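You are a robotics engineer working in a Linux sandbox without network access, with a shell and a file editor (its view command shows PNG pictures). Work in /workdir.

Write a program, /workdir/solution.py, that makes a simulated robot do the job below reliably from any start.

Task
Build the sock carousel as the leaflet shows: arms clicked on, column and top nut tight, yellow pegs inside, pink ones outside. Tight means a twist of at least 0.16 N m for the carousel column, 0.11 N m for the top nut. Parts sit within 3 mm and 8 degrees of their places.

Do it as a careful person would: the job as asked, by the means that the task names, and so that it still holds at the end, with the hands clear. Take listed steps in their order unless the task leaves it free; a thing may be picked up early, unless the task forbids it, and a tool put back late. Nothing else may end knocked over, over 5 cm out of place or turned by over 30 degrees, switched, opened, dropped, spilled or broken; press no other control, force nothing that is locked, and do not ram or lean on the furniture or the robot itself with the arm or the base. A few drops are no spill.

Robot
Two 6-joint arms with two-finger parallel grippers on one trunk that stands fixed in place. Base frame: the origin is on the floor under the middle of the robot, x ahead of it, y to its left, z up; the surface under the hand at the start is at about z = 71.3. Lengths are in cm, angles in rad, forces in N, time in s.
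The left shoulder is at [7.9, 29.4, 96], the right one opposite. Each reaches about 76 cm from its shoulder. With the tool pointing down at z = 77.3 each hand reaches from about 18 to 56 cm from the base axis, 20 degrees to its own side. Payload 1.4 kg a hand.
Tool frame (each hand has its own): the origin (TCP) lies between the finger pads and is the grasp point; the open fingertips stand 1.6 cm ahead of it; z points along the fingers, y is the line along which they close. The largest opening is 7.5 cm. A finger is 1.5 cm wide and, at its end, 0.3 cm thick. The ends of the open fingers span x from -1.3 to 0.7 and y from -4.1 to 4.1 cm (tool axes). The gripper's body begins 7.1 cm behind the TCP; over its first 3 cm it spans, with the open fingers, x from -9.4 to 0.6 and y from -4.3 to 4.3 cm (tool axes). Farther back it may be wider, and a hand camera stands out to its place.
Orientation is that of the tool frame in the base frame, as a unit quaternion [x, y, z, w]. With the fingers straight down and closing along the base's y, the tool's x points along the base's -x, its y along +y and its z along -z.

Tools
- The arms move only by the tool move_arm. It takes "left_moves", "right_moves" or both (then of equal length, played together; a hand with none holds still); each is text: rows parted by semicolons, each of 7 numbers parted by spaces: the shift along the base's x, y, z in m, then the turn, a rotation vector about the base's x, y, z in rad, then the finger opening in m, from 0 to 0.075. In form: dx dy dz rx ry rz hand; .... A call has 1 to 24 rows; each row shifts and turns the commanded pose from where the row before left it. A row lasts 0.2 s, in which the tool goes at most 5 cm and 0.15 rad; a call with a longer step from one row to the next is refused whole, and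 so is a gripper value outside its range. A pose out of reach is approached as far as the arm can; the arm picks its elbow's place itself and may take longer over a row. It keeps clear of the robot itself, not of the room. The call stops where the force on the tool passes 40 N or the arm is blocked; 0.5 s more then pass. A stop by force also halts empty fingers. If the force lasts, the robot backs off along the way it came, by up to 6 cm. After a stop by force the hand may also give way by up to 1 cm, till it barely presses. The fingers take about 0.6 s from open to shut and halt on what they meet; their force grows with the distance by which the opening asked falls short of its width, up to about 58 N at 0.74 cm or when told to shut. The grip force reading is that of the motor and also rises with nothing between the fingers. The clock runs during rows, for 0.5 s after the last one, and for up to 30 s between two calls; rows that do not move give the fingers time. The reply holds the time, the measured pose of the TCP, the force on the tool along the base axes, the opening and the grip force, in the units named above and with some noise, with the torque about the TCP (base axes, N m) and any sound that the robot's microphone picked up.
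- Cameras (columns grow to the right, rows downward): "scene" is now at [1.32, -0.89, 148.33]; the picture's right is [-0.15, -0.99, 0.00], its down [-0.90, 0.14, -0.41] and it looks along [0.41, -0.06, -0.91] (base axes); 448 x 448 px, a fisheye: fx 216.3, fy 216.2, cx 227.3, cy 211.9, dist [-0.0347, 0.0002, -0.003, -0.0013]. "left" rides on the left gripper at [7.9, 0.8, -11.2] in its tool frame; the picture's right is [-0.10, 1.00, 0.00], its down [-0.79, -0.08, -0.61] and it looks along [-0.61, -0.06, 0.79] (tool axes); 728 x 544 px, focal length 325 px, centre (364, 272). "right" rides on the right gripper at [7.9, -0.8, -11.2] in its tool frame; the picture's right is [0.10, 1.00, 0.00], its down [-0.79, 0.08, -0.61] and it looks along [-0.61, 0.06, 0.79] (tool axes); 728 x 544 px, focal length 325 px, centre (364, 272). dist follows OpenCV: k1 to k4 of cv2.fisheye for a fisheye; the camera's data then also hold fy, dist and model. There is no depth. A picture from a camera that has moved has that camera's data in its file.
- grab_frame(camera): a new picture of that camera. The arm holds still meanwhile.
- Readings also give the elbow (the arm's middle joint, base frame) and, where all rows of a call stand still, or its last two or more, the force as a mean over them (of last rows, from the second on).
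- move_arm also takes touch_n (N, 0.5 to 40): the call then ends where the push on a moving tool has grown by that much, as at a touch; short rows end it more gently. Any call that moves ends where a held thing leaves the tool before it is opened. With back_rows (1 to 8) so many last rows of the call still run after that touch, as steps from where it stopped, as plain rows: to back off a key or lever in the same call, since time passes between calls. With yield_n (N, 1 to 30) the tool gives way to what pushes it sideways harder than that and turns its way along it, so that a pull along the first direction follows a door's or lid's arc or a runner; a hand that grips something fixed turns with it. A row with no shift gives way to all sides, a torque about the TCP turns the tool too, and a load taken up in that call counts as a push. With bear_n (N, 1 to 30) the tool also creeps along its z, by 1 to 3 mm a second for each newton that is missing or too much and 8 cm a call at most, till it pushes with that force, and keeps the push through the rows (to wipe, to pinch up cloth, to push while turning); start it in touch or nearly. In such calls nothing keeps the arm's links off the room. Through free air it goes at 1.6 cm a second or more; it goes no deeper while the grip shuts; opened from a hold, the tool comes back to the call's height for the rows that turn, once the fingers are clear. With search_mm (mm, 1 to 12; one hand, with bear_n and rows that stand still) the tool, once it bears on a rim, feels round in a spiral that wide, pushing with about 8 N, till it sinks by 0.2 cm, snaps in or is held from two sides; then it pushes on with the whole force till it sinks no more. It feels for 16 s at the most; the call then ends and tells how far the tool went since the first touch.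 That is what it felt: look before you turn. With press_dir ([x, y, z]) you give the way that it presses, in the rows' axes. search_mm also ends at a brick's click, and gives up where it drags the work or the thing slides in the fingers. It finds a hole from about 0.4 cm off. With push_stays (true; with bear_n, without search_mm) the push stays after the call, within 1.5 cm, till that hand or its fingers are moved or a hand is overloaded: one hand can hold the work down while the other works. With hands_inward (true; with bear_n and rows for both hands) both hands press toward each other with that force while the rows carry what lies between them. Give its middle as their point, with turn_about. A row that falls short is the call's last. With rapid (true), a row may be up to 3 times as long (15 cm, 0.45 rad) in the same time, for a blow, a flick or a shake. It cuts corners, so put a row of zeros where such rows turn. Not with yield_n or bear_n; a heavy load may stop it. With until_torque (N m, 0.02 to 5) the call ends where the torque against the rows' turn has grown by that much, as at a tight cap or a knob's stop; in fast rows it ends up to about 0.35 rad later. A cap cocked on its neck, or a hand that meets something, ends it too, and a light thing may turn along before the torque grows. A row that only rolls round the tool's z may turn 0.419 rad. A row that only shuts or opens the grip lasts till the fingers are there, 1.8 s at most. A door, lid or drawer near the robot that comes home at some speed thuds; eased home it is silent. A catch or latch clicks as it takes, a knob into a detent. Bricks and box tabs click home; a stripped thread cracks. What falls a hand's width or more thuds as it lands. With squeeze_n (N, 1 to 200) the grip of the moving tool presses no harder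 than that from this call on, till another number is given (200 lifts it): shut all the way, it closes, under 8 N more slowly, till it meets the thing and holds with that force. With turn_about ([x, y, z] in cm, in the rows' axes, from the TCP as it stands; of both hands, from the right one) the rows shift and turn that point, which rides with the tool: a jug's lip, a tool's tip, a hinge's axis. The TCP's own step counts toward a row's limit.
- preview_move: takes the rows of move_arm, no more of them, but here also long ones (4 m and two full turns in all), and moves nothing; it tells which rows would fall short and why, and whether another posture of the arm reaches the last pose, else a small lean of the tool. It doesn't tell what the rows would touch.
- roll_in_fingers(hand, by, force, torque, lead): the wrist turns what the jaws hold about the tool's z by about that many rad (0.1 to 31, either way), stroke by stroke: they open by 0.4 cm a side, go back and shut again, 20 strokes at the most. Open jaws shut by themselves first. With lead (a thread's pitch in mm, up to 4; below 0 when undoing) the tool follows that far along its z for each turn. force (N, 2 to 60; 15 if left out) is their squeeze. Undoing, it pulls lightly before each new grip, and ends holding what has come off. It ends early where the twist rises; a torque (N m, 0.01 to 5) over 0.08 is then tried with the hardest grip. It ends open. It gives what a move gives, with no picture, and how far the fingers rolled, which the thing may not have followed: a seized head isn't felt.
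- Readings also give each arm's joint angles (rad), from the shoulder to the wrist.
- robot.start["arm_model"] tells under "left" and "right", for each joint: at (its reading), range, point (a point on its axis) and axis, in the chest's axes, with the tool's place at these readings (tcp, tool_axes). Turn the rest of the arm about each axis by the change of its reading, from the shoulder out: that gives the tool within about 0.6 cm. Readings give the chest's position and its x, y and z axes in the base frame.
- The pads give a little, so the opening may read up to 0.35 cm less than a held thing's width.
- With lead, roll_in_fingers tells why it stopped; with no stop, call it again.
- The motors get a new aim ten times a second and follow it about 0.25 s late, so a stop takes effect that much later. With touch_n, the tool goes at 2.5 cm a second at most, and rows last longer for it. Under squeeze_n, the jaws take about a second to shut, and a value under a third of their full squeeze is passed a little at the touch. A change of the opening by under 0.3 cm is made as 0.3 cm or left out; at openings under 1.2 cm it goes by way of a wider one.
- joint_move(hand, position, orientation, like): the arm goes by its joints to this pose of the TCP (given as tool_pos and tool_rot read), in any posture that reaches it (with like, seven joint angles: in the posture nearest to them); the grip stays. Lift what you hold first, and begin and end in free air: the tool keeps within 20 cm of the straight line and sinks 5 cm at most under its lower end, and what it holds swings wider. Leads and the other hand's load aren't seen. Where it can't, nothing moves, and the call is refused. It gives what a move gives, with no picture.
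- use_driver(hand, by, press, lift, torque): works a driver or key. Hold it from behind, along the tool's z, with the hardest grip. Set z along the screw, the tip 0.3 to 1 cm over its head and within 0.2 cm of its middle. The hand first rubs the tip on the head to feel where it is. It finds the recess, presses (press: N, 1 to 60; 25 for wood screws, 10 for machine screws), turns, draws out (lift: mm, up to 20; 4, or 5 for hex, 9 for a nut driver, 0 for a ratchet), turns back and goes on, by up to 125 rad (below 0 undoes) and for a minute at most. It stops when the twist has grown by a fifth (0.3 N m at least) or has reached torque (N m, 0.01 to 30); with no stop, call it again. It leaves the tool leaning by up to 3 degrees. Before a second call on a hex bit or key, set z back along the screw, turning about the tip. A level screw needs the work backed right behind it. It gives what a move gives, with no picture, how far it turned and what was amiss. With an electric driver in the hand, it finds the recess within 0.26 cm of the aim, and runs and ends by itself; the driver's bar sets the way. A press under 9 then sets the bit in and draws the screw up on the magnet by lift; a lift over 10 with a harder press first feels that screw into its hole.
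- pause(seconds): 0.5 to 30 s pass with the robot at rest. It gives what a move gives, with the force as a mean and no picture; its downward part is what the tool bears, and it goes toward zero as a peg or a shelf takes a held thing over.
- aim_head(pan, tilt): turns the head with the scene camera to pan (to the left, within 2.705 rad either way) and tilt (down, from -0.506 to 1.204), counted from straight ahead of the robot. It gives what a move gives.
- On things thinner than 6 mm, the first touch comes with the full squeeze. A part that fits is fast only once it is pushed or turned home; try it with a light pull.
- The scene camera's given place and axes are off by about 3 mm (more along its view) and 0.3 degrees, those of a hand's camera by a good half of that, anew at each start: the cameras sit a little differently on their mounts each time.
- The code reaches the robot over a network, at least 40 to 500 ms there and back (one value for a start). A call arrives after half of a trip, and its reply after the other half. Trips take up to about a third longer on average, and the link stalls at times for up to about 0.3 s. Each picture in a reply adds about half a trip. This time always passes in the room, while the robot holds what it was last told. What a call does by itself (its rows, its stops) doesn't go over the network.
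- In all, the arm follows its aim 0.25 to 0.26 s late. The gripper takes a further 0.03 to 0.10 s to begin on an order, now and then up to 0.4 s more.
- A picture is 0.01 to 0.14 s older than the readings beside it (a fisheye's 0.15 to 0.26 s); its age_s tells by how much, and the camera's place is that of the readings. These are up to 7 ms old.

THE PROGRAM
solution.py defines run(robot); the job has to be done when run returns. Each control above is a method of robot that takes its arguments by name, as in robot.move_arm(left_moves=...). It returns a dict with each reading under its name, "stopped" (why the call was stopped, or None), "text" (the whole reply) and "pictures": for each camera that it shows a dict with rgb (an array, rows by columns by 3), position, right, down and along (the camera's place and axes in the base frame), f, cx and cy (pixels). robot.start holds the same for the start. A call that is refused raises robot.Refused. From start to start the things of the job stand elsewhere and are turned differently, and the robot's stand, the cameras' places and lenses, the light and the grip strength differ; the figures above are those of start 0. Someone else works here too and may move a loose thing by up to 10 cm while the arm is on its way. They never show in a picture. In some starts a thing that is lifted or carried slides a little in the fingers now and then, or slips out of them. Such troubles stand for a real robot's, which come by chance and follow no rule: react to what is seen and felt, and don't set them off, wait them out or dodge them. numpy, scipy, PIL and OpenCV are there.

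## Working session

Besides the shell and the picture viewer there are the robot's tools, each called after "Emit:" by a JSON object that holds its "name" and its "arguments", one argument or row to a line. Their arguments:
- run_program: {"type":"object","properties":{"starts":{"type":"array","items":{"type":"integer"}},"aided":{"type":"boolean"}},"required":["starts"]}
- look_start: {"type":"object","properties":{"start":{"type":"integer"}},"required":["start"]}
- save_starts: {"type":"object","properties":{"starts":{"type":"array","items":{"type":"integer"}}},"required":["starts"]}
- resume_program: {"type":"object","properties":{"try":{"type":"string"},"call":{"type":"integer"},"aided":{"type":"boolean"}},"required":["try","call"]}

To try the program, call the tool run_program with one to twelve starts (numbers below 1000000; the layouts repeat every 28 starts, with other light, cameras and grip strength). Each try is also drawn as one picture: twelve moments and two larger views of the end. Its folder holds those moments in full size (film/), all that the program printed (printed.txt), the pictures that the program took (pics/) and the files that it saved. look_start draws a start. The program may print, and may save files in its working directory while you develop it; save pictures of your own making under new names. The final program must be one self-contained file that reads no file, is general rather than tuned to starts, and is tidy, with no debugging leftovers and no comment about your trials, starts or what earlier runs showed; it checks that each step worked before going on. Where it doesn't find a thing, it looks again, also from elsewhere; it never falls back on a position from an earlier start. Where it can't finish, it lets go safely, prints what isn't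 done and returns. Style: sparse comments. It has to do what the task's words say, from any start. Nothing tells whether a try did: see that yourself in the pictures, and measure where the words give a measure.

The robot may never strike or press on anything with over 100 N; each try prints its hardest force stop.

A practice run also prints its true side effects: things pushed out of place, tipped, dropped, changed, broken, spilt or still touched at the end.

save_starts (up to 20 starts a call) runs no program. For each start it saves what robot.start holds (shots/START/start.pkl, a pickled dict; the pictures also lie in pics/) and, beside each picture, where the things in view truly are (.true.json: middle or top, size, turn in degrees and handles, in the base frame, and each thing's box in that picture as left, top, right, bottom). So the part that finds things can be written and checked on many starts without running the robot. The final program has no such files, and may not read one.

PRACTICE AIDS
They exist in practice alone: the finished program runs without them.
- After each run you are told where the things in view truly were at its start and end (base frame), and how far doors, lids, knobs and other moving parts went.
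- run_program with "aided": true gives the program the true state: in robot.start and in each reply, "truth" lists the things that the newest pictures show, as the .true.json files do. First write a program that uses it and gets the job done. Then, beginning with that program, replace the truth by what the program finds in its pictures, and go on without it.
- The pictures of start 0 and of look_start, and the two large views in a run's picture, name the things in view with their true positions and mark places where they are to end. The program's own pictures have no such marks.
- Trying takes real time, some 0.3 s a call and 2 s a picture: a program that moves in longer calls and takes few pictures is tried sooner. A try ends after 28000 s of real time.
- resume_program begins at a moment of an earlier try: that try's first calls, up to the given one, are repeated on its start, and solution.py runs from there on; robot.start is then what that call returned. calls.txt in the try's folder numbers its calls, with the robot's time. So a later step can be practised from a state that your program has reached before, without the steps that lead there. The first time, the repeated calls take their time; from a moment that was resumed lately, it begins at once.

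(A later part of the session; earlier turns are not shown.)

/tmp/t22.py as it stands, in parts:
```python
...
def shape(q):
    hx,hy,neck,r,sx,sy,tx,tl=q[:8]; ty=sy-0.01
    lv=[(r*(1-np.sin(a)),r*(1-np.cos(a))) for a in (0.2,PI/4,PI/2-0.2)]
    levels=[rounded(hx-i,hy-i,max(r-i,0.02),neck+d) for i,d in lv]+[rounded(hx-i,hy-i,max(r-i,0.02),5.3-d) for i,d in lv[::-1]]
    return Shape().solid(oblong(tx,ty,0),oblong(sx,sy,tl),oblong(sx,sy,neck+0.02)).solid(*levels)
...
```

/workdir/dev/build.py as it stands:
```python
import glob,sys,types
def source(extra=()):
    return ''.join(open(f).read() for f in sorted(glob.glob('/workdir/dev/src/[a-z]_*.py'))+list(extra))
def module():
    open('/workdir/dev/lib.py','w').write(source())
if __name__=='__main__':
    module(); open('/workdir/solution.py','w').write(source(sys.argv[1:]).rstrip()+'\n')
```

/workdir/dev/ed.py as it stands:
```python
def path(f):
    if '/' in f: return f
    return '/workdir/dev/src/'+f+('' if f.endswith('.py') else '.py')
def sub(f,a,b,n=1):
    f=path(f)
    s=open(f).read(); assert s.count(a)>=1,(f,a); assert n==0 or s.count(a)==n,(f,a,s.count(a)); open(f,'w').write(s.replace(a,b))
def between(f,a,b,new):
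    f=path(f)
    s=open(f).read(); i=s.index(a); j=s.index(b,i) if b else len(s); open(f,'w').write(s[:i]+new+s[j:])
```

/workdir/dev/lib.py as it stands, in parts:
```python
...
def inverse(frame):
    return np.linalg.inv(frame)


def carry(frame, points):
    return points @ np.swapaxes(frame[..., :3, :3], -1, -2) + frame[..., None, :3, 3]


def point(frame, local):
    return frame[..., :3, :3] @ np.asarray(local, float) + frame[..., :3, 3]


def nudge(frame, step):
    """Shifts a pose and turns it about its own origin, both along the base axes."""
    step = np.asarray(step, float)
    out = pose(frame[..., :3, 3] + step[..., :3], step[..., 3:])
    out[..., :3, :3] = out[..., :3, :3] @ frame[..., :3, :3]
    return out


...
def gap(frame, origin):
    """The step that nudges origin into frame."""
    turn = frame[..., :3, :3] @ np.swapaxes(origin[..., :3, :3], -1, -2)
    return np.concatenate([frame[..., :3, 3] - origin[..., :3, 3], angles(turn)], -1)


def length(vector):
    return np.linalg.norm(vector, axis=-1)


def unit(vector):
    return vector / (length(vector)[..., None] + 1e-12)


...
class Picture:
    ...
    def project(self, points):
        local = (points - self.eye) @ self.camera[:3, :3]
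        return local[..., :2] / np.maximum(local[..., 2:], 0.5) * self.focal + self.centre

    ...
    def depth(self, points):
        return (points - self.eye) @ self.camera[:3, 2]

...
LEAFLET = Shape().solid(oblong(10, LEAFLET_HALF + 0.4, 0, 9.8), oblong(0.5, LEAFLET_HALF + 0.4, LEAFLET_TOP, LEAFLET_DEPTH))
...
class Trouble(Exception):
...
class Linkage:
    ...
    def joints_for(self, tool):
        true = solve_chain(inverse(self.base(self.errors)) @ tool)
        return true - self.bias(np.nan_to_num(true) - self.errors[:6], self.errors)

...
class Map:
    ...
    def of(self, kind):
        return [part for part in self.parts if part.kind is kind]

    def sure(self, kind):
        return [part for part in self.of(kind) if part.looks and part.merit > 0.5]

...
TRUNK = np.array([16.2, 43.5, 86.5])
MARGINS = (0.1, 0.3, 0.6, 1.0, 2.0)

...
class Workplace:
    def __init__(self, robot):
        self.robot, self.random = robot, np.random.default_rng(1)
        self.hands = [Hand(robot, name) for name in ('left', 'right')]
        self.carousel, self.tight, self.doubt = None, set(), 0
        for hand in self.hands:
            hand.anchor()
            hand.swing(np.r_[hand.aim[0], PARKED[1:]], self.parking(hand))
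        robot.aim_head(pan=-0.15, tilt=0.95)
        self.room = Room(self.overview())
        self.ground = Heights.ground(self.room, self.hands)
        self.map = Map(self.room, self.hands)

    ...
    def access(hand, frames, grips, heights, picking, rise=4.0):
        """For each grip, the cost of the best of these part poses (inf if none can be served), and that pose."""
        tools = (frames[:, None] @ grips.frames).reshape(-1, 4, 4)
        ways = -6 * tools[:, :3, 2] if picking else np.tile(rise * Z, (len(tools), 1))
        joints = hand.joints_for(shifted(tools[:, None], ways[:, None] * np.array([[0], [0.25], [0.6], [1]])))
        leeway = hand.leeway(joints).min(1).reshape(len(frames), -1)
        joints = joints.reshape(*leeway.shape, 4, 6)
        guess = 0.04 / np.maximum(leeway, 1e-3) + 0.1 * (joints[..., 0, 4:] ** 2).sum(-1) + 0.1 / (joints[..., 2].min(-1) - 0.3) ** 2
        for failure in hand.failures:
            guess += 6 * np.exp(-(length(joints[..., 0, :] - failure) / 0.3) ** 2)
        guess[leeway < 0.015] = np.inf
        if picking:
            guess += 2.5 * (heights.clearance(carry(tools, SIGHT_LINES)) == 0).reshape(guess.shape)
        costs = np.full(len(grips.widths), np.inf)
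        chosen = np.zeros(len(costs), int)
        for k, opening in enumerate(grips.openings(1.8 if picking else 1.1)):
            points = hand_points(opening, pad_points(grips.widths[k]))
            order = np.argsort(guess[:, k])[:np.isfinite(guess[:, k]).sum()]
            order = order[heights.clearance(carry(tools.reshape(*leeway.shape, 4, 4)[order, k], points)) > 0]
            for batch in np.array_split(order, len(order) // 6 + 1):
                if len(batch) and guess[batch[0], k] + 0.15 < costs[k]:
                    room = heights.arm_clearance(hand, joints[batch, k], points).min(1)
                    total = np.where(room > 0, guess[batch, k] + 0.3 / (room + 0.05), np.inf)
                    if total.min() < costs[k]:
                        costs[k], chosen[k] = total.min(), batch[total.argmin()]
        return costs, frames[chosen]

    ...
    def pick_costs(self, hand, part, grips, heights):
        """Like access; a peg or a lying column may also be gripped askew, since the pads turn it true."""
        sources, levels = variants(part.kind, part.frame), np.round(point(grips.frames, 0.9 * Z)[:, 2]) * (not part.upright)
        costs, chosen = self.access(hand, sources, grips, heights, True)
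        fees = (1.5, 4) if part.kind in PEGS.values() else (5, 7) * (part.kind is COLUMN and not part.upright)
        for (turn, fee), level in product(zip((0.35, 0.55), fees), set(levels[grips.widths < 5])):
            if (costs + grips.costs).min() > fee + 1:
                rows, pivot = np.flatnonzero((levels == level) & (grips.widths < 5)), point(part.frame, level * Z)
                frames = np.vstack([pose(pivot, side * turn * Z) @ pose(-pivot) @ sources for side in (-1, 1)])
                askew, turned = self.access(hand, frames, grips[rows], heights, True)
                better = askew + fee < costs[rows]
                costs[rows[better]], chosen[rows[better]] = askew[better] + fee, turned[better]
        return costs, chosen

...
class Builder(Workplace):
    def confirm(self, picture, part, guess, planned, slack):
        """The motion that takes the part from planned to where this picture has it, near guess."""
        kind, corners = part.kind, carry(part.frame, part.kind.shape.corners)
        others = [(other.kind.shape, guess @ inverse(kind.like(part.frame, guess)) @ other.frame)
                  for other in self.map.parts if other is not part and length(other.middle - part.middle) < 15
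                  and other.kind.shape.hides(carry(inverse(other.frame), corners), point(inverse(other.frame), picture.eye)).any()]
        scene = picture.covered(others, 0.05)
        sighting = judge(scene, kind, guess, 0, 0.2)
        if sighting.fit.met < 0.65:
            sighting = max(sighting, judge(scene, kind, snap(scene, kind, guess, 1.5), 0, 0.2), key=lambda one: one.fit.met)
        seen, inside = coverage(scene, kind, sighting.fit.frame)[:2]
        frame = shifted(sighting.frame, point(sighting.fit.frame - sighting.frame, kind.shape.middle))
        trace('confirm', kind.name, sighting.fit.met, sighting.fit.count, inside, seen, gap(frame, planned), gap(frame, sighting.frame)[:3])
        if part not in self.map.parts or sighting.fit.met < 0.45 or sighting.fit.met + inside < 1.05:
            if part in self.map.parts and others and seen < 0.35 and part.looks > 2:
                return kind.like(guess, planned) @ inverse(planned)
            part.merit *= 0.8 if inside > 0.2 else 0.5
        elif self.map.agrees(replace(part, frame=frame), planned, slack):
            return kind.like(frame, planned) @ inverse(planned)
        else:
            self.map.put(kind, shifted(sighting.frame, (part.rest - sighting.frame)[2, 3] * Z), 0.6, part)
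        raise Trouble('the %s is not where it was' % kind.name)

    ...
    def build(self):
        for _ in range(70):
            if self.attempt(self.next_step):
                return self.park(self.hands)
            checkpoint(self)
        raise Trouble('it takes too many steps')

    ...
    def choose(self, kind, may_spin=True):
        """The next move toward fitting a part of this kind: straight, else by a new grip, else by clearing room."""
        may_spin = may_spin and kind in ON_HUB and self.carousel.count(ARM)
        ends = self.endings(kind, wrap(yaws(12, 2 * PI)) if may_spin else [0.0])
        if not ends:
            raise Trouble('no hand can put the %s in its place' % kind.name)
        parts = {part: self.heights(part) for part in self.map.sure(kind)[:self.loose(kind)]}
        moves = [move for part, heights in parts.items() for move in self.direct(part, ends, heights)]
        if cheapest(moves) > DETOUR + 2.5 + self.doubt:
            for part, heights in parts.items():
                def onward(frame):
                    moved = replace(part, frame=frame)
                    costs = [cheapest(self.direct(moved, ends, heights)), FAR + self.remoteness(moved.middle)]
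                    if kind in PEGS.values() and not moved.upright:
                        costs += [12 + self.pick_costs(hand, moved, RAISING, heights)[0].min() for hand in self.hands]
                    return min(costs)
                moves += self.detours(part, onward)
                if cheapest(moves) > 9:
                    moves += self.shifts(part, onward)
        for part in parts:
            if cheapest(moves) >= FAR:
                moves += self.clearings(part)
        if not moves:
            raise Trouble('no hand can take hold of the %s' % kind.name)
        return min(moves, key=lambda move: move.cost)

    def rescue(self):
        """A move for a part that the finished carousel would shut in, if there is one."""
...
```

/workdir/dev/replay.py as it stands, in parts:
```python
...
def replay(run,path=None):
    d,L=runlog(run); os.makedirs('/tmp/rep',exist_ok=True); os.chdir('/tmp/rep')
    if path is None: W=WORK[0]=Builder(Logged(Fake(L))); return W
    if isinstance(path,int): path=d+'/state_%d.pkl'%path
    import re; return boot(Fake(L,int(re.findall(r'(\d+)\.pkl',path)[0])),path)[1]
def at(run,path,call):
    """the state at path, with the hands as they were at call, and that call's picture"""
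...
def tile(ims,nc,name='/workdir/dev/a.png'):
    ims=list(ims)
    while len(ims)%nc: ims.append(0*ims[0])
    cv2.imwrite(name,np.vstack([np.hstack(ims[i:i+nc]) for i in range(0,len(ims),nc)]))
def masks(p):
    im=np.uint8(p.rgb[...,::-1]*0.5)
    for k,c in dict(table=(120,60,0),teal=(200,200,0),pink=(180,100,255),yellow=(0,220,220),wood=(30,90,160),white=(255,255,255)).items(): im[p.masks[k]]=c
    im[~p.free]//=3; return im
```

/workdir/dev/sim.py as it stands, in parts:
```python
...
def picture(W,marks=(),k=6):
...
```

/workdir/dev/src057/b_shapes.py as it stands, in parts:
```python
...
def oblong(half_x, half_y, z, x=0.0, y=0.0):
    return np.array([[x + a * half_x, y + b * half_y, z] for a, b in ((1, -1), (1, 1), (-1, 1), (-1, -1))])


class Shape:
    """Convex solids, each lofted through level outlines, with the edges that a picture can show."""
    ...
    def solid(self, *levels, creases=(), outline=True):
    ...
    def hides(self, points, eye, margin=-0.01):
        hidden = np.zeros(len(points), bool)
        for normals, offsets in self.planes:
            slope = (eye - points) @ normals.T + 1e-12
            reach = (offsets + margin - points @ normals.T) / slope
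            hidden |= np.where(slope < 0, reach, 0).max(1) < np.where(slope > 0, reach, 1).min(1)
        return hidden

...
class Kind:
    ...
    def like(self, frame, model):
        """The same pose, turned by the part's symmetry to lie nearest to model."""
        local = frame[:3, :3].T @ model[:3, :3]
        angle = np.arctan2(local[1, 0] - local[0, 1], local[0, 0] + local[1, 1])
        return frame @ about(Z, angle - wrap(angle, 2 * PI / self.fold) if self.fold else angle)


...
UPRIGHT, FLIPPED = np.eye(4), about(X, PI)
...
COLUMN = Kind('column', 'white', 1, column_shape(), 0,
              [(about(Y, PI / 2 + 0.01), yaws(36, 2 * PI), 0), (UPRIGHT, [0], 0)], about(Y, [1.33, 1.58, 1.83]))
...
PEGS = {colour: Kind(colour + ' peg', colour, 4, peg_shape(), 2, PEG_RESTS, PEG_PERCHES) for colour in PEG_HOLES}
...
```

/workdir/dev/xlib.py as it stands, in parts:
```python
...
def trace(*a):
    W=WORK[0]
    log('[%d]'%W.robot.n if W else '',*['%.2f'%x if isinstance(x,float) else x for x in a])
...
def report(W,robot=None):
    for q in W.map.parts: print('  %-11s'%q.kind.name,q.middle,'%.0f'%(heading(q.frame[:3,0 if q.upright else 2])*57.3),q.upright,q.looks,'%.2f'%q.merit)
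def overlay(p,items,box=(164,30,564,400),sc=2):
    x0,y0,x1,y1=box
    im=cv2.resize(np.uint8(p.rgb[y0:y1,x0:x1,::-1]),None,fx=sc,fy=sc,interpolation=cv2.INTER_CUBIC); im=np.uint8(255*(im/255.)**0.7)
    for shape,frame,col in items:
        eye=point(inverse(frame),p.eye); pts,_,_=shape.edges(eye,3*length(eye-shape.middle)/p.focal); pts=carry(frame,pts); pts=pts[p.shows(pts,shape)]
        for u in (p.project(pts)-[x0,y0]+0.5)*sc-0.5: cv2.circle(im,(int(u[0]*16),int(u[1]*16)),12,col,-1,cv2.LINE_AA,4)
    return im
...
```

View /workdir/dev/b.png

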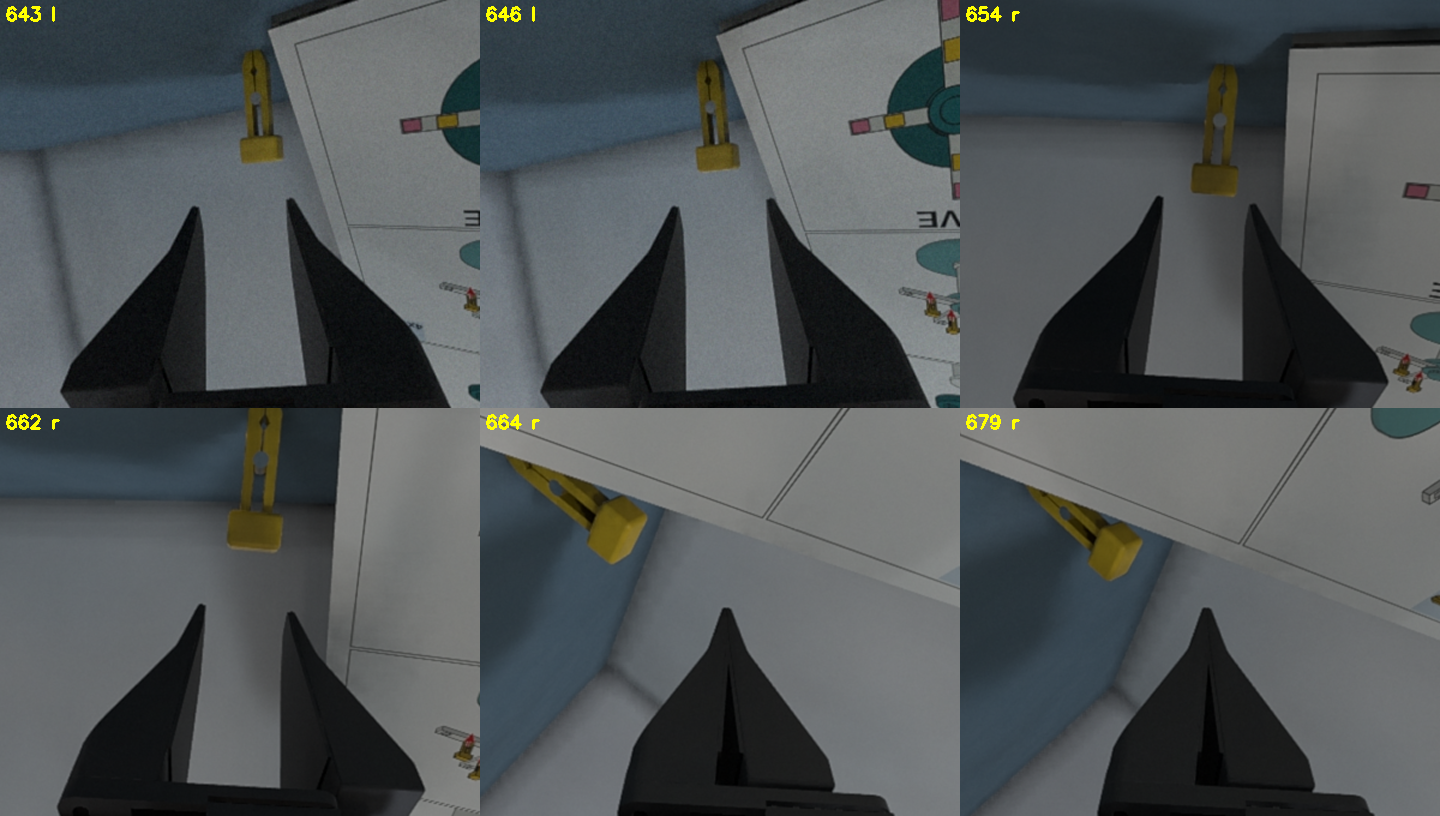

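View /workdir/dev/a.png

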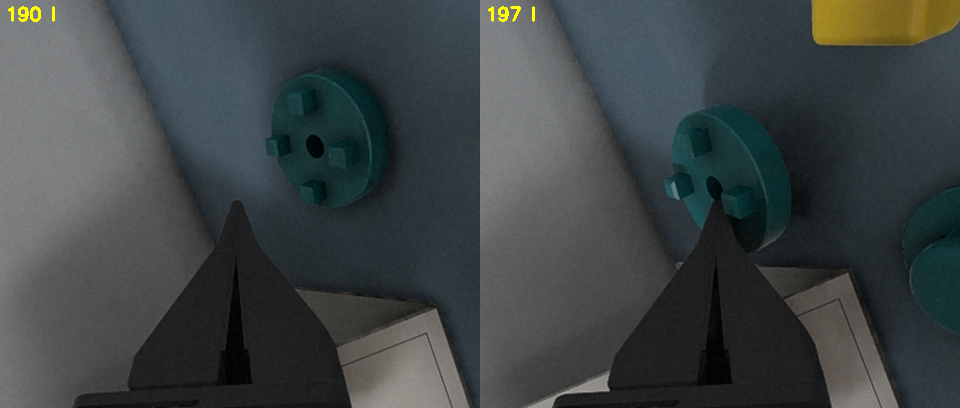

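```bash
cd /workdir && sed -n 1,135p dev/src/c_vision.py; grep -n "^def \|^class " dev/src/c_vision.py
```

```text
# ---------------------------------------------------------------- pictures

def finger_shape(side):
    def level(back, front, thickness, z):
        return oblong((front - back) / 2, thickness / 2, z, (front + back) / 2, side * thickness / 2)
    return (Shape().solid(level(-2.2, 0.6, 0.6, 0), level(-0.7, 0.45, 0.3, 1.6))
            .solid(level(-4.0, 0.65, 1.3, -2), level(-2.2, 0.6, 0.6, 0))
            .solid(level(-6.3, 0.7, 2.6, -4), level(-4.0, 0.65, 1.3, -2))
            .solid(level(-10, 0.7, 2.6, -8), level(-10, 0.7, 2.6, -5.3), level(-6.3, 0.7, 2.6, -4)))


FINGERS = {side: finger_shape(side) for side in (-1, 1)}
PALM = Shape().solid(oblong(5.5, 5, -12, -4.8), oblong(5.5, 5, -5.7, -4.8))


def camera_pose(shot):
    frame = pose(shot['position'])
    u, _, v = np.linalg.svd(np.array([shot['right'], shot['down'], shot['along']]).T)
    frame[:3, :3] = u @ v
    return frame


def grow(mask, pixels):
    size = 2 * abs(int(pixels)) + 1
    kernel = cv2.getStructuringElement(cv2.MORPH_ELLIPSE, (size, size))
    return (cv2.dilate if pixels > 0 else cv2.erode)(mask.astype(np.uint8), kernel) > 0


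TINTS = {'yellow': (0.75, 0.75, -1.5), 'pink': (1.5, -1.5, 0)}


class Picture:
    """A pinhole picture with its colour masks. clear lies outside the outlines of all its covers; free also has what
    shows in front of them by its other colour; props is where a known part is seen."""

    def __init__(self, rgb, camera, focal, centre, grey):
        self.rgb, self.camera, self.focal, self.centre = rgb.astype(np.float32), camera, focal, np.array(centre)
        self.size = np.array(rgb.shape[1::-1])
        smooth = cv2.GaussianBlur(self.rgb, (0, 0), 0.8) * (grey.mean() / grey) + 3
        red, blue = np.log(smooth[..., 0] / smooth[..., 1]), np.log(smooth[..., 2] / smooth[..., 1])
        light = smooth.mean(2)
        table = (red < -0.1) & (red > -0.33) & (blue > 0.03)
        self.light = np.median(light[table]) if table.mean() > 0.02 else 2 * grey.mean()
        self.masks = {'table': table, 'teal': red < -0.42, 'pink': (red > 0.17) & (blue > 0.02),
                      'yellow': (blue < -0.3) & (blue + 2.2 * red < -0.2),
                      'wood': (red > 0.12) & (blue < -0.18) & (blue + 2.2 * red > -0.2),
                      'white': (np.abs(red) < 0.085) & (np.abs(blue) < 0.09) & (light > 0.8 * self.light)}
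        self.free = self.clear = np.ones(table.shape, bool)
        self.props = ~self.free
        self.covers, self.view, self.gamma = [], None, 2.7

    @property
    def eye(self):
        return self.camera[:3, 3]

    def project(self, points):
        local = (points - self.eye) @ self.camera[:3, :3]
        return local[..., :2] / np.maximum(local[..., 2:], 0.5) * self.focal + self.centre

    def index(self, points):
        pixels = np.round(self.project(points)).astype(int).clip(0, self.size - 1)
        return pixels[..., 1], pixels[..., 0]

    def depth(self, points):
        return (points - self.eye) @ self.camera[:3, 2]

    def cast(self, pixel, height):
        ray = self.camera[:3, :3] @ np.r_[(pixel - self.centre) / self.focal, 1]
        return self.eye + ray * (height - self.eye[2]) / min(ray[2], -1e-3)

    def shows(self, points, skip=None):
        pixels = self.project(points)
        shown = ((pixels >= 4) & (pixels < self.size - 4)).all(-1) & (self.depth(points) > 2)
        doubtful = np.flatnonzero(shown)[~self.clear[tuple(pixels[shown].astype(int).T[::-1])]]
        for shape, frame, margin in self.covers:
            if len(doubtful) and shape is not skip:
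                back = inverse(frame)
                shown[doubtful] &= ~shape.hides(carry(back, points[doubtful]), point(back, self.eye), margin)
        return shown

    def draw(self, shape, frame, corner=(0, 0), size=None, scale=1.0, holes=False):
        """The outline of a shape, filled, in a window of the picture."""
        mask = np.zeros(tuple(self.size if size is None else size)[::-1], np.uint8)

        def fill(points, value):
            pixels = (self.project(carry(frame, points)) - corner + 0.5) * scale - 0.5
            cv2.fillConvexPoly(mask, cv2.convexHull(np.int32(pixels.clip(-5000, 5000) * 16)), value, cv2.LINE_8, 4)
        for solid in shape.solids:
            fill(solid, 1)
        for rim, facing in shape.holes if holes else ():
            if (self.eye - point(frame, rim[0])) @ frame[:3, :3] @ facing > 0:
                fill(rim, 0)
        return mask > 0

    def window(self, shape, frame, margin):
        pixels = self.project(carry(frame, shape.corners)).clip(-300, self.size + 300)
        corner = np.floor(pixels.min(0) - margin).astype(int)
        return corner, np.ceil(pixels.max(0) + margin).astype(int) - corner

    def cover(self, shape, frame, margin):
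        outside = ~grow(self.draw(shape, frame), 1.5 + abs(margin) * self.focal / 10)
        self.covers, self.clear = self.covers + [(shape, frame, margin)], self.clear & outside
        for colour in ('yellow', 'pink', 'teal', 'white'):
            if shape.colour not in (None, colour):
                outside = outside | self.masks[colour]
        self.free, self.props = self.free & outside, self.props | ~outside if shape.colour else self.props

    def covered(self, bodies, margin):
        twin = copy.copy(self)
        for shape, frame in bodies:
            twin.cover(shape, frame, margin)
        return twin

    def tinted(self, colour):
        """For the pegs' colours, a twin that shows how much there is of it rather than light and shade."""
        twin = copy.copy(self)
        if colour in TINTS:
            twin.rgb, twin.gamma = np.dstack([self.rgb @ np.float32(TINTS[colour])] * 3), 1
        return twin

    def cover_hand(self, tool, opening):
        self.cover(PALM, tool, 0.2)
        for side, finger in FINGERS.items():
            self.cover(finger, tool @ pose(side * opening / 2 * Y), 0.13)


def crop(image, corner, size):
    return cv2.warpAffine(image.astype(np.float32), np.float32([[1, 0, -corner[0]], [0, 1, -corner[1]]]),
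                          (int(size[0]), int(size[1])), flags=cv2.INTER_NEAREST)


def find_edges(picture, pixels, normals, reach):
    """Distance along each normal to the nearest strong edge, and its strength. Blur is even only in linear light."""
    steps = np.arange(-reach - 2, reach + 2.01, 0.5)
    along = np.c_[-normals[:, 1], normals[:, 0]]
3:def finger_shape(side):
16:def camera_pose(shot):
23:def grow(mask, pixels):
32:class Picture:
127:def crop(image, corner, size):
132:def find_edges(picture, pixels, normals, reach):
149:def edge_rows(picture, shape, frame, reach):
167:def stiffness(spread, axes=np.eye(3)):
172:class Fit:
181:def fit(pictures, shape, start, prior, centre=None, reaches=(5, 4, 3, 2, 2)):
197:def agreement(picture, shape, frame, reach):
203:def coverage(picture, kind, frame):
219:def match_outline(picture, kind, frames, evidence, reach):
238:def snap(picture, kind, frame, reach):
250:class Sighting:
261:def lying_at(kind, rest, yaw, place, lift=0.0):
266:def in_block(picture, place):
271:def guesses(picture, kind, evidence, pixel, reach, area, perched):
299:def spindle_sign(picture, frame):
312:def match_holes(picture, frame):
333:def judge(picture, kind, guess, handicap, slack, perched=False):
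352:def detect(picture, room, slack, kinds, strays):
386:def plan_view(shot, scale=6):
408:class Room:
445:class Trouble(Exception):
449:class NoWay(Trouble):
```

```bash
cd /workdir && cat > /tmp/p.py <<'EOF'
from replay import *
ims=[]
for run,st,c in (('58.12',637,679),('58.35',927,929)):
    W,h,p=at(run,st,c); ims+=[cv2.resize(np.uint8(p.rgb[...,::-1]),None,fx=.8,fy=.8),cv2.resize(masks(p),None,fx=.8,fy=.8)]; print(p.eye)
tile(ims,2)
EOF
dev/py /tmp/p.py
```

```text
[56.    6.97 84.64]
[ 8.97  8.53 94.97]
```

View /workdir/dev/a.png

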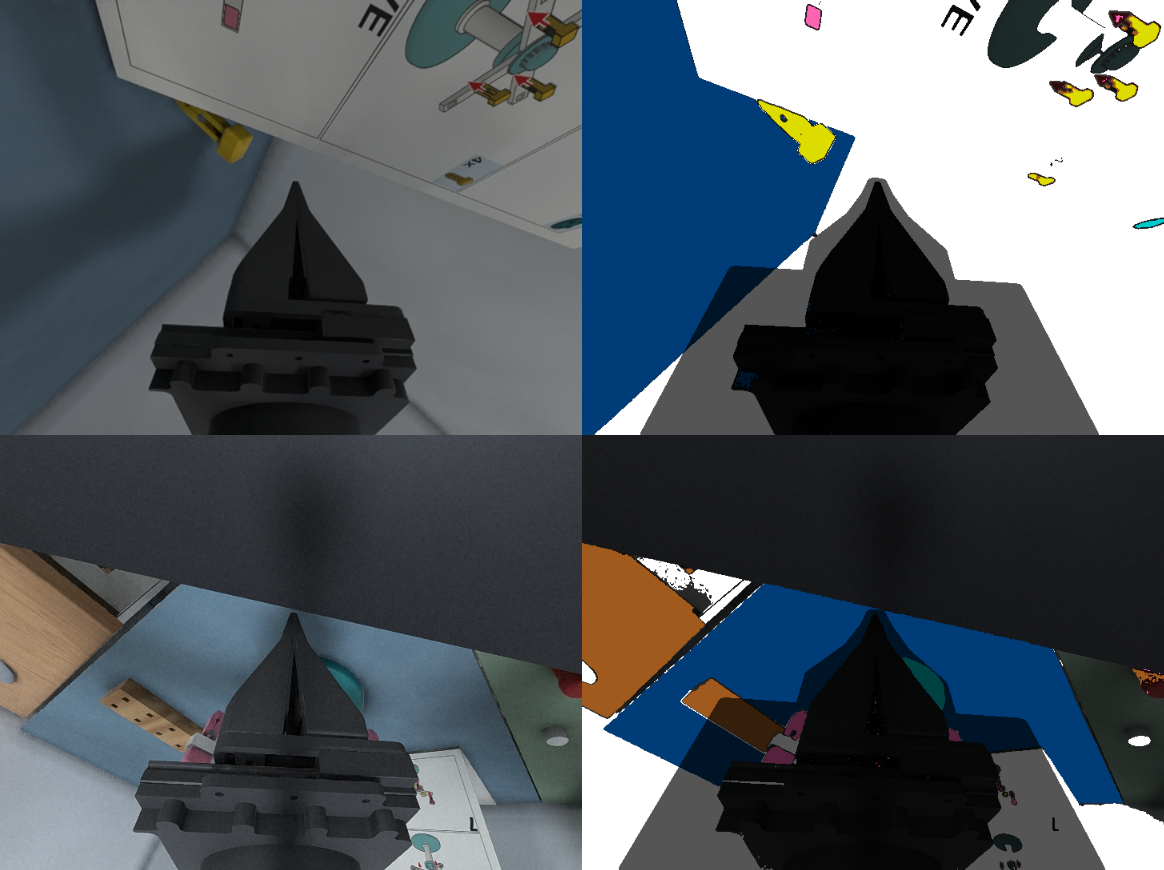

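```bash
cd /workdir && cat > /tmp/p.py <<'EOF'
from replay import *
import replay as R, io, contextlib
def play(run,st,last):
    W=replay(run,st); F=W.robot._r; F.L=[e for e in F.L if e['n']<=last]
    with contextlib.redirect_stdout(io.StringIO()):
        try: W.build()
        except (End,Trouble) as e: pass
    print(run,W.robot.n); return W
W=play('58.12',637,679); report(W)
import glob; print(glob.glob('/workdir/runs/058_start0/state*'))
W=play('58.0',187,199); report(W)
EOF
dev/py /tmp/p.py; grep -n "^LEAFLET\|def hides" -A6 dev/src/b_shapes.py | head -50; sed -n 197,250p dev/src/c_vision.py;  sed -n 333,452p dev/src/c_vision.py
```

```text
58.12 679
  pink peg    [ 37.62 -10.58  76.65] 30 True 5 0.99
  pink peg    [46.02 14.35 76.65] 19 True 16 0.98
  pink peg    [48.68  8.96 76.65] 70 True 21 0.96
  pink peg    [22.9   4.56 76.64] 27 True 2 0.93
  peg block   [ 50.13 -12.35  75.18] 135 True 3 0.75
  yellow peg  [71.88  4.32 76.65] 118 True 2 0.32
['/workdir/runs/058_start0/state_125.pkl', '/workdir/runs/058_start0/state_66.pkl', '/workdir/runs/058_start0/state_187.pkl', '/workdir/runs/058_start0/state_43.pkl', '/workdir/runs/058_start0/state_197.pkl', '/workdir/runs/058_start0/state_86.pkl']
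58.0 199
  arm         [39.03  6.85 74.5 ] -41 True 14 0.98
  arm         [48.34  8.89 74.49] 126 True 12 0.98
  yellow peg  [ 54.26 -16.95  76.64] 151 True 8 0.97
  pink peg    [46.71 18.04 76.64] 159 True 9 0.97
  pink peg    [29.6   0.27 76.65] 125 True 4 0.96
  arm         [37.38 -1.41 74.5 ] -51 True 12 0.96
  peg block   [50.83 -4.95 75.19] 135 True 10 0.94
  yellow peg  [40.12 12.03 76.65] 42 True 5 0.93
  arm         [27.12  6.57 74.5 ] 29 True 4 0.92
  pink peg    [ 41.73 -13.41  76.65] 12 True 5 0.92
  yellow peg  [ 59.37 -10.01  76.65] 172 True 8 0.92
  pink peg    [ 59.3  -15.37  76.64] 96 True 3 0.89
  nut         [63.28  6.57 75.03] -1 True 11 0.87
  yellow peg  [66.83 -0.23 76.65] 17 True 4 0.79
  hub         [71.86  7.91 77.58] 2 True 1 0.65
53:    def hides(self, points, eye, margin=-0.01):
54-        hidden = np.zeros(len(points), bool)
55-        for normals, offsets in self.planes:
56-            slope = (eye - points) @ normals.T + 1e-12
57-            reach = (offsets + margin - points @ normals.T) / slope
58-            hidden |= np.where(slope < 0, reach, 0).max(1) < np.where(slope > 0, reach, 1).min(1)
59-        return hidden
def agreement(picture, shape, frame, reach):
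    """How well the shape's edges, as they stand, lie on edges of the picture."""
    miss, _, strength, share = edge_rows(picture, shape, frame, reach)
    return (share * np.tanh(strength / 15) * np.exp(-2 * (miss / reach) ** 2)).sum() / (share.sum() + 10)


def coverage(picture, kind, frame):
    """Shares of the outline that are in view and of the right colour, and of its border that is so too or is known ground."""
    if picture.depth(carry(frame, kind.shape.corners)).min() < 2:
        return 0, 0, 0, 0
    corner, size = picture.window(kind.shape, frame, 8)
    body = picture.draw(kind.shape, frame, corner, size)
    core = grow(picture.draw(kind.shape, frame, corner, size, holes=True), -1)
    border = grow(body, 5) & ~grow(body, 2)
    free, colour, table, props = (crop(mask, corner, size) > 0 for mask in
                                  (picture.free, picture.masks[kind.colour], picture.masks['table'], picture.props))

    def share(mask, region):
        return (mask & region).sum() / (region.sum() + 1e-3)
    return share(free, body), share(colour, core & free), share(colour, border & free), share(table | props, border & (free | props))


def match_outline(picture, kind, frames, evidence, reach):
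    """Slides each pose's outline over the evidence; gives the best score and shift in pixels for each."""
    middle = picture.project(point(frames[0], kind.shape.middle))
    extent = max(np.abs(picture.project(carry(frame, kind.shape.corners)) - middle).max() for frame in frames[::2])
    scale = min(1.0, 30 / extent)
    half, reach = int(extent * scale) + 5, int(reach * scale) + 2
    corner = middle + 0.5 - (half + reach) / scale
    warp = np.float32([[scale, 0, (0.5 - corner[0]) * scale - 0.5], [0, scale, (0.5 - corner[1]) * scale - 0.5]])
    patch = cv2.warpAffine(evidence, warp, (2 * (half + reach),) * 2)
    found = []
    for frame in frames:
        body = picture.draw(kind.shape, frame, corner + reach / scale, (2 * half, 2 * half), scale, holes=True)
        border = grow(body, 3) & ~body
        template = np.float32(body / (body.sum() + 1) - border / (border.sum() + 1))
        _, score, _, best = cv2.minMaxLoc(cv2.matchTemplate(patch, template, cv2.TM_CCORR))
        found.append((score, (np.array(best) - reach) / scale))
    return found


def snap(picture, kind, frame, reach):
    """Slides a pose sideways by up to reach, until its outline covers the part's colour."""
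    colour, table = (picture.masks[name] & picture.free for name in (kind.colour, 'table'))
    middle = point(frame, kind.shape.middle)
    if picture.depth(carry(frame, kind.shape.corners)).min() < 2:
        return frame
    (score, shift), = match_outline(picture, kind, [frame], np.float32(colour + 0.45 * ~(colour | table)),
                                    reach * picture.focal / picture.depth(middle))
    return shifted(frame, picture.cast(picture.project(middle) + shift, middle[2]) - middle) if score > 0.4 else frame


@dataclass
class Sighting:
def judge(picture, kind, guess, handicap, slack, perched=False):
    """Fits and scores a guess; one that is perched may take any height and tilt."""
    guess, give = match_holes(picture, guess) if kind is ARM else guess, slack + 2 * perched
    prior = stiffness([1 + perched, 1 + perched, 0.03 + give, *[0.005 + give / 12] * 2, 0.3])
    result = fit([picture], kind.shape, guess, prior, reaches=(7, 6) * perched + (5, 4, 3, 2, 2))
    seen, inside, outside, ground = coverage(picture, kind, result.frame)
    score = (inside - outside + result.met) / 2 - handicap - max(0, 0.25 - ground) * 2 - max(0, 0.7 - seen)
    score -= 0.03 * ((result.frame[2, 3] - guess[2, 3]) / (0.1 + give)) ** 2
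    score -= 0.2 * perched * max(0, TABLE - 0.5 - carry(result.frame, kind.shape.corners)[:, 2].min())
    vote = 0.0
    if kind is COLUMN and guess[2, 2] < 0.5:
        vote = spindle_sign(picture, result.frame) - spindle_sign(picture, result.frame @ END_FOR_END)
    middle = point(result.frame, kind.shape.middle)
    place = picture.cast(picture.project(middle), point(guess, kind.shape.middle)[2])
    frame = about(Z, gap(result.frame, guess)[5]) @ guess
    frame = result.frame if perched else shifted(frame, place - point(frame, kind.shape.middle))
    return Sighting(kind, frame, result, score + 0.1 * min(vote, 0), seen, vote, perched)


def detect(picture, room, slack, kinds, strays):
    """The parts that rest on the table in a picture whose camera is known to within slack; strays may also be perched."""
    sightings = []
    for colour in dict.fromkeys(kind.colour for kind in kinds):
        mask = picture.masks[colour] & picture.free
        if colour == 'white':
            mask &= ~picture.draw(LEAFLET, room.leaflet)
        mask = grow(grow(grow(mask, 1), -2), 1)
        evidence = np.float32(mask) + 0.45 * (~picture.free | picture.masks['pink'] | picture.masks['yellow']) * ~mask
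        evidence = cv2.GaussianBlur(np.float32(evidence), (0, 0), 0.7)
        for _ in range(3):
            count, labels, boxes, centres = cv2.connectedComponentsWithStats(np.uint8(mask))
            for k in range(1, count):
                area, blob, options = boxes[k, 4], labels == k, []
                if area < 50 or not room.holds(picture.cast(centres[k], TABLE + 1), -1.5 - 2 * slack):
                    continue
                for perched, kind in [(False, kind) for kind in kinds] + [(True, kind) for kind in strays]:
                    if kind.colour == colour and not (perched and any(option.score > 0.8 for option in options)):
                        options += [judge(picture, kind, guess, handicap, slack, perched) for guess, handicap
                                    in guesses(picture, kind, evidence, centres[k], boxes[k, 2:4].max() / 2, area, perched)]
                best = max((one for one in options if not one.perched or min(one.seen, one.fit.met) > 0.72),
                           key=lambda option: option.score, default=None)
                if best and best.score > 0.5 and room.holds(best.frame[:3, 3], -0.5 - 2 * slack):
                    sightings.append(best)
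                    taken = grow(picture.draw(best.kind.shape, best.fit.frame), 3)
                    evidence[taken] = np.minimum(evidence[taken], 0.3)
                    blob &= taken
                mask &= ~blob
            mask = grow(grow(mask, -2), 2)
    return sightings


# ---------------------------------------------------------------- the room

def plan_view(shot, scale=6):
    """The fisheye's picture as a pinhole would take it that looks straight down."""
    fisheye = camera_pose(shot)
    eye = fisheye[:3, 3]
    xs, ys = np.meshgrid(np.arange(125, -5, -1 / scale), np.arange(70, -100, -1 / scale), indexing='ij')
    local = (np.dstack([xs, ys, np.full_like(xs, TABLE)]) - eye) @ fisheye[:3, :3]
    off_axis = np.arctan2(length(local[..., :2]), local[..., 2])
    bent = off_axis * (1 + sum(k * off_axis ** (2 * i + 2) for i, k in enumerate(shot['dist'])))
    at = np.float32(unit(local[..., :2]) * bent[..., None] * [shot['f'], shot['fy']]
                    + [shot['cx'] - 0.5, shot['cy'] - 0.5])
    rgb = cv2.remap(shot['rgb'], at[..., 0], at[..., 1], cv2.INTER_CUBIC)
    camera = pose(eye)
    camera[:3, :3] = np.array([-Y, -X, -Z]).T
    colours = shot['rgb'].reshape(-1, 3).astype(float)
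    grey = np.median(colours[colours.mean(1) > np.percentile(colours.mean(1), 70)], 0)
    return Picture(rgb, camera, scale * (eye[2] - TABLE), ((70 - eye[1]) * scale, (125 - eye[0]) * scale), grey)


LEAFLET_HALF, LEAFLET_DEPTH, LEAFLET_TOP = 21.0, 19.3, 26.5
LEAFLET = Shape().solid(oblong(10, LEAFLET_HALF + 0.4, 0, 9.8), oblong(0.5, LEAFLET_HALF + 0.4, LEAFLET_TOP, LEAFLET_DEPTH))


class Room:
    """The table, with x toward the wall behind it, and the leaflet that leans on that wall, from its front edge."""

    def __init__(self, plan):
        blue = cv2.blur(np.float32(plan.masks['table'] | plan.masks['teal']), (9, 9)) > 0.5
        count, labels, boxes, _ = cv2.connectedComponentsWithStats(np.uint8(grow(grow(blue, -5), 5)))
        if count < 2:
            raise Trouble('the table is not in view')
        rows, columns = np.nonzero(labels[::2, ::2] == 1 + boxes[1:, 4].argmax())
        rays = np.c_[(2 * np.c_[columns, rows] - plan.centre) / plan.focal, np.ones(len(rows))]
        points = plan.eye + rays @ plan.camera[:3, :3].T * (plan.eye[2] - TABLE)
        middle, sides, turn = cv2.minAreaRect(np.float32(points[:, :2]))
        self.table = pose([*middle, TABLE], wrap(np.radians(turn) + PI / 2 * (sides[0] > sides[1]), PI) * Z)
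        self.low, self.high = np.percentile(carry(inverse(self.table), points)[:, :2], [0.1, 99.9], 0)
        self.leaflet = self.find_leaflet(plan)

    def find_leaflet(self, plan):
        def border(inset):
            rise = np.array([1, 0, LEAFLET_TOP / LEAFLET_DEPTH])
            corners = [inset * X + (LEAFLET_HALF - inset) * side * Y for side in (1, -1)]
            return np.vstack([np.linspace(*corners, 60)] + [np.linspace(at, at + 6 * rise, 15) for at in corners])
        paper = cv2.GaussianBlur(np.float32(plan.masks['white']) - plan.masks['table'], (0, 0), 2)
        best = self.table @ pose([self.high[0] - LEAFLET_DEPTH, 0, 0])
        for pace, across in ((1, 50), (0.2, 6)):
            steps = np.array(list(product(range(-4, 5), range(-across, across + 1), range(-4, 5)))) * pace
            frames = best @ pose(steps * (X + Y), np.outer(steps[:, 2], 0.03 * Z))
            inner, outer = (paper[plan.index(carry(frames, border(inset)))].mean(1) for inset in (0.7, -0.7))
            best = frames[np.argmax(inner - outer)]
        return best

    def holds(self, points, margin):
        """Whether these places lie on the open table, at least margin from its rim and from the leaflet."""
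        top, sheet = ((points - frame[:3, 3]) @ frame[:3, :2] for frame in (self.table, self.leaflet))
        within = ((top > self.low + margin) & (top < self.high - margin)).all(-1)
        return within & ((sheet[..., 0] < -margin) | (np.abs(sheet[..., 1]) > LEAFLET_HALF + margin))


class Trouble(Exception):
    pass


class NoWay(Trouble):
    pass
```

```bash
cd /workdir && sed -n 1,52p dev/src/b_shapes.py; cat > /tmp/e.py <<'EOF'
from ed import *
sub('c_vision','''            pixels = (self.project(carry(frame, points)) - corner + 0.5) * scale - 0.5
            cv2.fillConvexPoly(mask, cv2.convexHull(np.int32(pixels.clip(-5000, 5000) * 16)), value, cv2.LINE_8, 4)
''','''            points = carry(frame, points)
            if self.depth(points).max() > 0.5:
                pixels = (self.project(points) - corner + 0.5) * scale - 0.5
                cv2.fillConvexPoly(mask, cv2.convexHull(np.int32(pixels.clip(-5000, 5000) * 16)), value, cv2.LINE_8, 4)
''')
sub('h_build','''                  for other in self.map.parts if other is not part and length(other.middle - part.middle) < 15
                  and other.kind.shape.hides(carry(inverse(other.frame), corners), point(inverse(other.frame), picture.eye)).any()]
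''','''                  for other in self.map.parts if other is not part and length(other.middle - part.middle) < 15]
        others = [(shape, frame) for shape, frame in others + [(CHEST, UPRIGHT), (LEAFLET, self.room.leaflet)]
                  if shape.hides(carry(inverse(frame), corners), point(inverse(frame), picture.eye)).any()]
''')
sub('h_build','''        trace('confirm', kind.name''','''        if kind in PEGS.values() and part.upright and unit(picture.eye - part.middle)[2] < 0.4:
            frame = nudge(frame, gap(kind.like(guess, frame), frame) * [0, 0, 0, 1, 1, 1])
        trace('confirm', kind.name''')
sub('h_build','''        """The motion that takes the part from planned to where this picture has it, near guess."""''',
'''        """The motion that takes the part from planned to where this picture has it, near guess. A flat view does not
        tell how a standing peg is turned."""''')
sub('e_space','''MARGINS = ''','''CHEST = Shape().solid(oblong(15, 42, 0), oblong(15, 42, 85))
MARGINS = ''')
sub('g_job','''        fees = (1.5, 4) if part.kind in PEGS.values() else (5, 7) * (part.kind is COLUMN and not part.upright)
        for (turn, fee), level in product(zip((0.35, 0.55), fees),''','''        fees = (1.5, 4, 9)[:2 + part.upright] if part.kind in PEGS.values() else (5, 7) * (part.kind is COLUMN and not part.upright)
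        for (turn, fee), level in product(zip((0.35, 0.55, 0.75), fees),''')
sub('g_job','''        if picking:
            guess += 2.5''','''        if picking or not grips.widths.any():
            guess += 2.5''')
sub('g_job','''        for hand in self.hands:
            weights += 0.03 * np.exp(-(length((spots - hand.last_held)[:, :2]) / 12) ** 2)
''','''        for hand in self.hands:
            weights += 0.03 * np.exp(-(length((spots - hand.last_held)[:, :2]) / 12) ** 2)
        for part in self.map.of(kind):
            weights += 0.3 * (part not in self.map.sure(kind)) * np.exp(-(length((spots - part.middle)[:, :2]) / 3) ** 2)
''')
sub('h_build','''        if not moves:
            raise Trouble('no hand can take hold''','''        if not moves:
            for part in parts:
                part.looks = 0
            raise Trouble('no hand can take hold''')
EOF
dev/py /tmp/e.py;  cat > /tmp/p.py <<'EOF'
from replay import *
W,h,p=at('58.35',927,929)
tile([overlay(p,[(CHEST,UPRIGHT,(0,255,0))],(0,0,728,544),1)],1)
for run,st,kind in (('58.35',927,PEGS['pink']),('58.12',637,PEGS['yellow']),('58.35',67,None)):
    W=replay(run,st); m=W.choose(kind) if kind else W.rescue()
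    print(m and (m.part.kind.name,m.part.middle,m.cost,m.hand.name,m.grip.leans,m.grip.widths,m.index,m.hand.joints_for(m.source@m.grip.frames[0]),gap(m.source,m.part.frame)))
EOF
dev/py /tmp/p.py
```

```text
# ---------------------------------------------------------------- the parts

def ring(radius, z, sides=32):
    return radius * outward(np.arange(sides) * 2 * PI / sides) + z * Z


def oblong(half_x, half_y, z, x=0.0, y=0.0):
    return np.array([[x + a * half_x, y + b * half_y, z] for a, b in ((1, -1), (1, 1), (-1, 1), (-1, -1))])


class Shape:
    """Convex solids, each lofted through level outlines, with the edges that a picture can show."""

    def __init__(self):
        self.solids, self.planes, self.holes, self.edge_list, self.colour = [], [], [], [], None

    def solid(self, *levels, creases=(), outline=True):
        levels = np.array(levels)
        following = np.roll(levels, -1, 1)
        sides = unit(np.cross(following[:-1] - levels[:-1], levels[1:] - levels[:-1]))
        top = np.tile(Z, (1, levels.shape[1], 1))
        faces = np.concatenate([-top, sides, top])
        for i, k in np.ndindex(levels.shape[:2]):
            if outline or i in creases:
                self.edge_list.append((levels[i, k], following[i, k], faces[i, k], faces[i + 1, k], i in creases))
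            if outline and i + 1 < len(levels):
                self.edge_list.append((levels[i, k], levels[i + 1, k], sides[i, k - 1], sides[i, k], False))
        self.solids.append(levels.reshape(-1, 3))
        self.planes.append((np.vstack([sides.reshape(-1, 3), -Z, Z]),
                            np.r_[(sides * levels[:-1]).sum(2).ravel(), -levels[0, 0, 2], levels[-1, 0, 2]]))
        return self.finish()

    def hole(self, rim, facing=Z):
        self.holes.append((rim, facing))
        self.edge_list += [(a, b, facing, facing, True) for a, b in zip(rim, np.roll(rim, -1, 0))]
        return self.finish()

    def add(self, other, frame):
        turn, at = frame[:3, :3], frame[:3, 3]
        self.solids += [carry(frame, solid) for solid in other.solids]
        self.planes += [(normals @ turn.T, offsets + normals @ turn.T @ at) for normals, offsets in other.planes]
        self.edge_list += [(turn @ a + at, turn @ b + at, turn @ face_a, turn @ face_b, crease)
                           for a, b, face_a, face_b, crease in other.edge_list]
        return self.finish()

    def finish(self):
        self.start, self.end, self.face_a, self.face_b, self.crease = map(np.array, zip(*self.edge_list))
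        self.corners = np.vstack(self.solids)
        self.middle = (self.corners.min(0) + self.corners.max(0)) / 2
        self.radius = length(self.corners - self.middle).max()
        return self

('pink peg', array([18.11,  6.77, 76.64]), np.float64(15.881759639432776), 'right', array([0.]), array([1.38]), 1, array([ 1.15,  0.66,  1.66,  0.77, -0.04,  1.22]), array([ 0.  ,  0.  ,  0.  ,  0.  , -0.  , -2.39]))
('yellow peg', array([71.55,  3.6 , 76.65]), np.float64(11.396876008814061), 'left', array([1.15]), array([1.38]), None, array([-0.51,  1.39,  0.69,  0.01, -0.62, -0.36]), array([0., 0., 0., 0., 0., 0.]))
('pink peg', array([18.09,  6.83, 76.64]), np.float64(16.537004913382646), 'left', array([-0.26]), array([1.98]), None, array([-0.89,  0.42,  2.13,  0.65,  0.21, -0.83]), array([ 0.  ,  0.  ,  0.  , -0.  ,  0.  ,  2.39]))
```

View /workdir/dev/a.png

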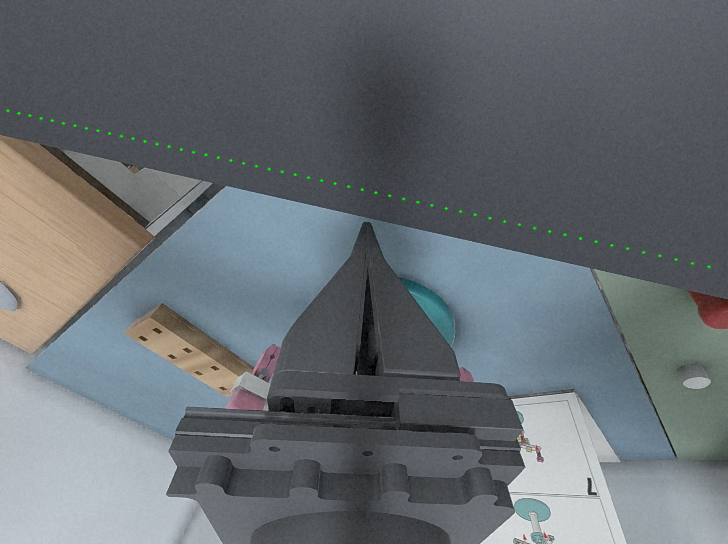

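```bash
cd /workdir && sed -i 's/oblong(15, 42, 0), oblong(15, 42, 85))/oblong(15.6, 42, 0), oblong(15.6, 42, 85.3))/' dev/src/e_space.py && dev/go
```

```text
(no output)
```

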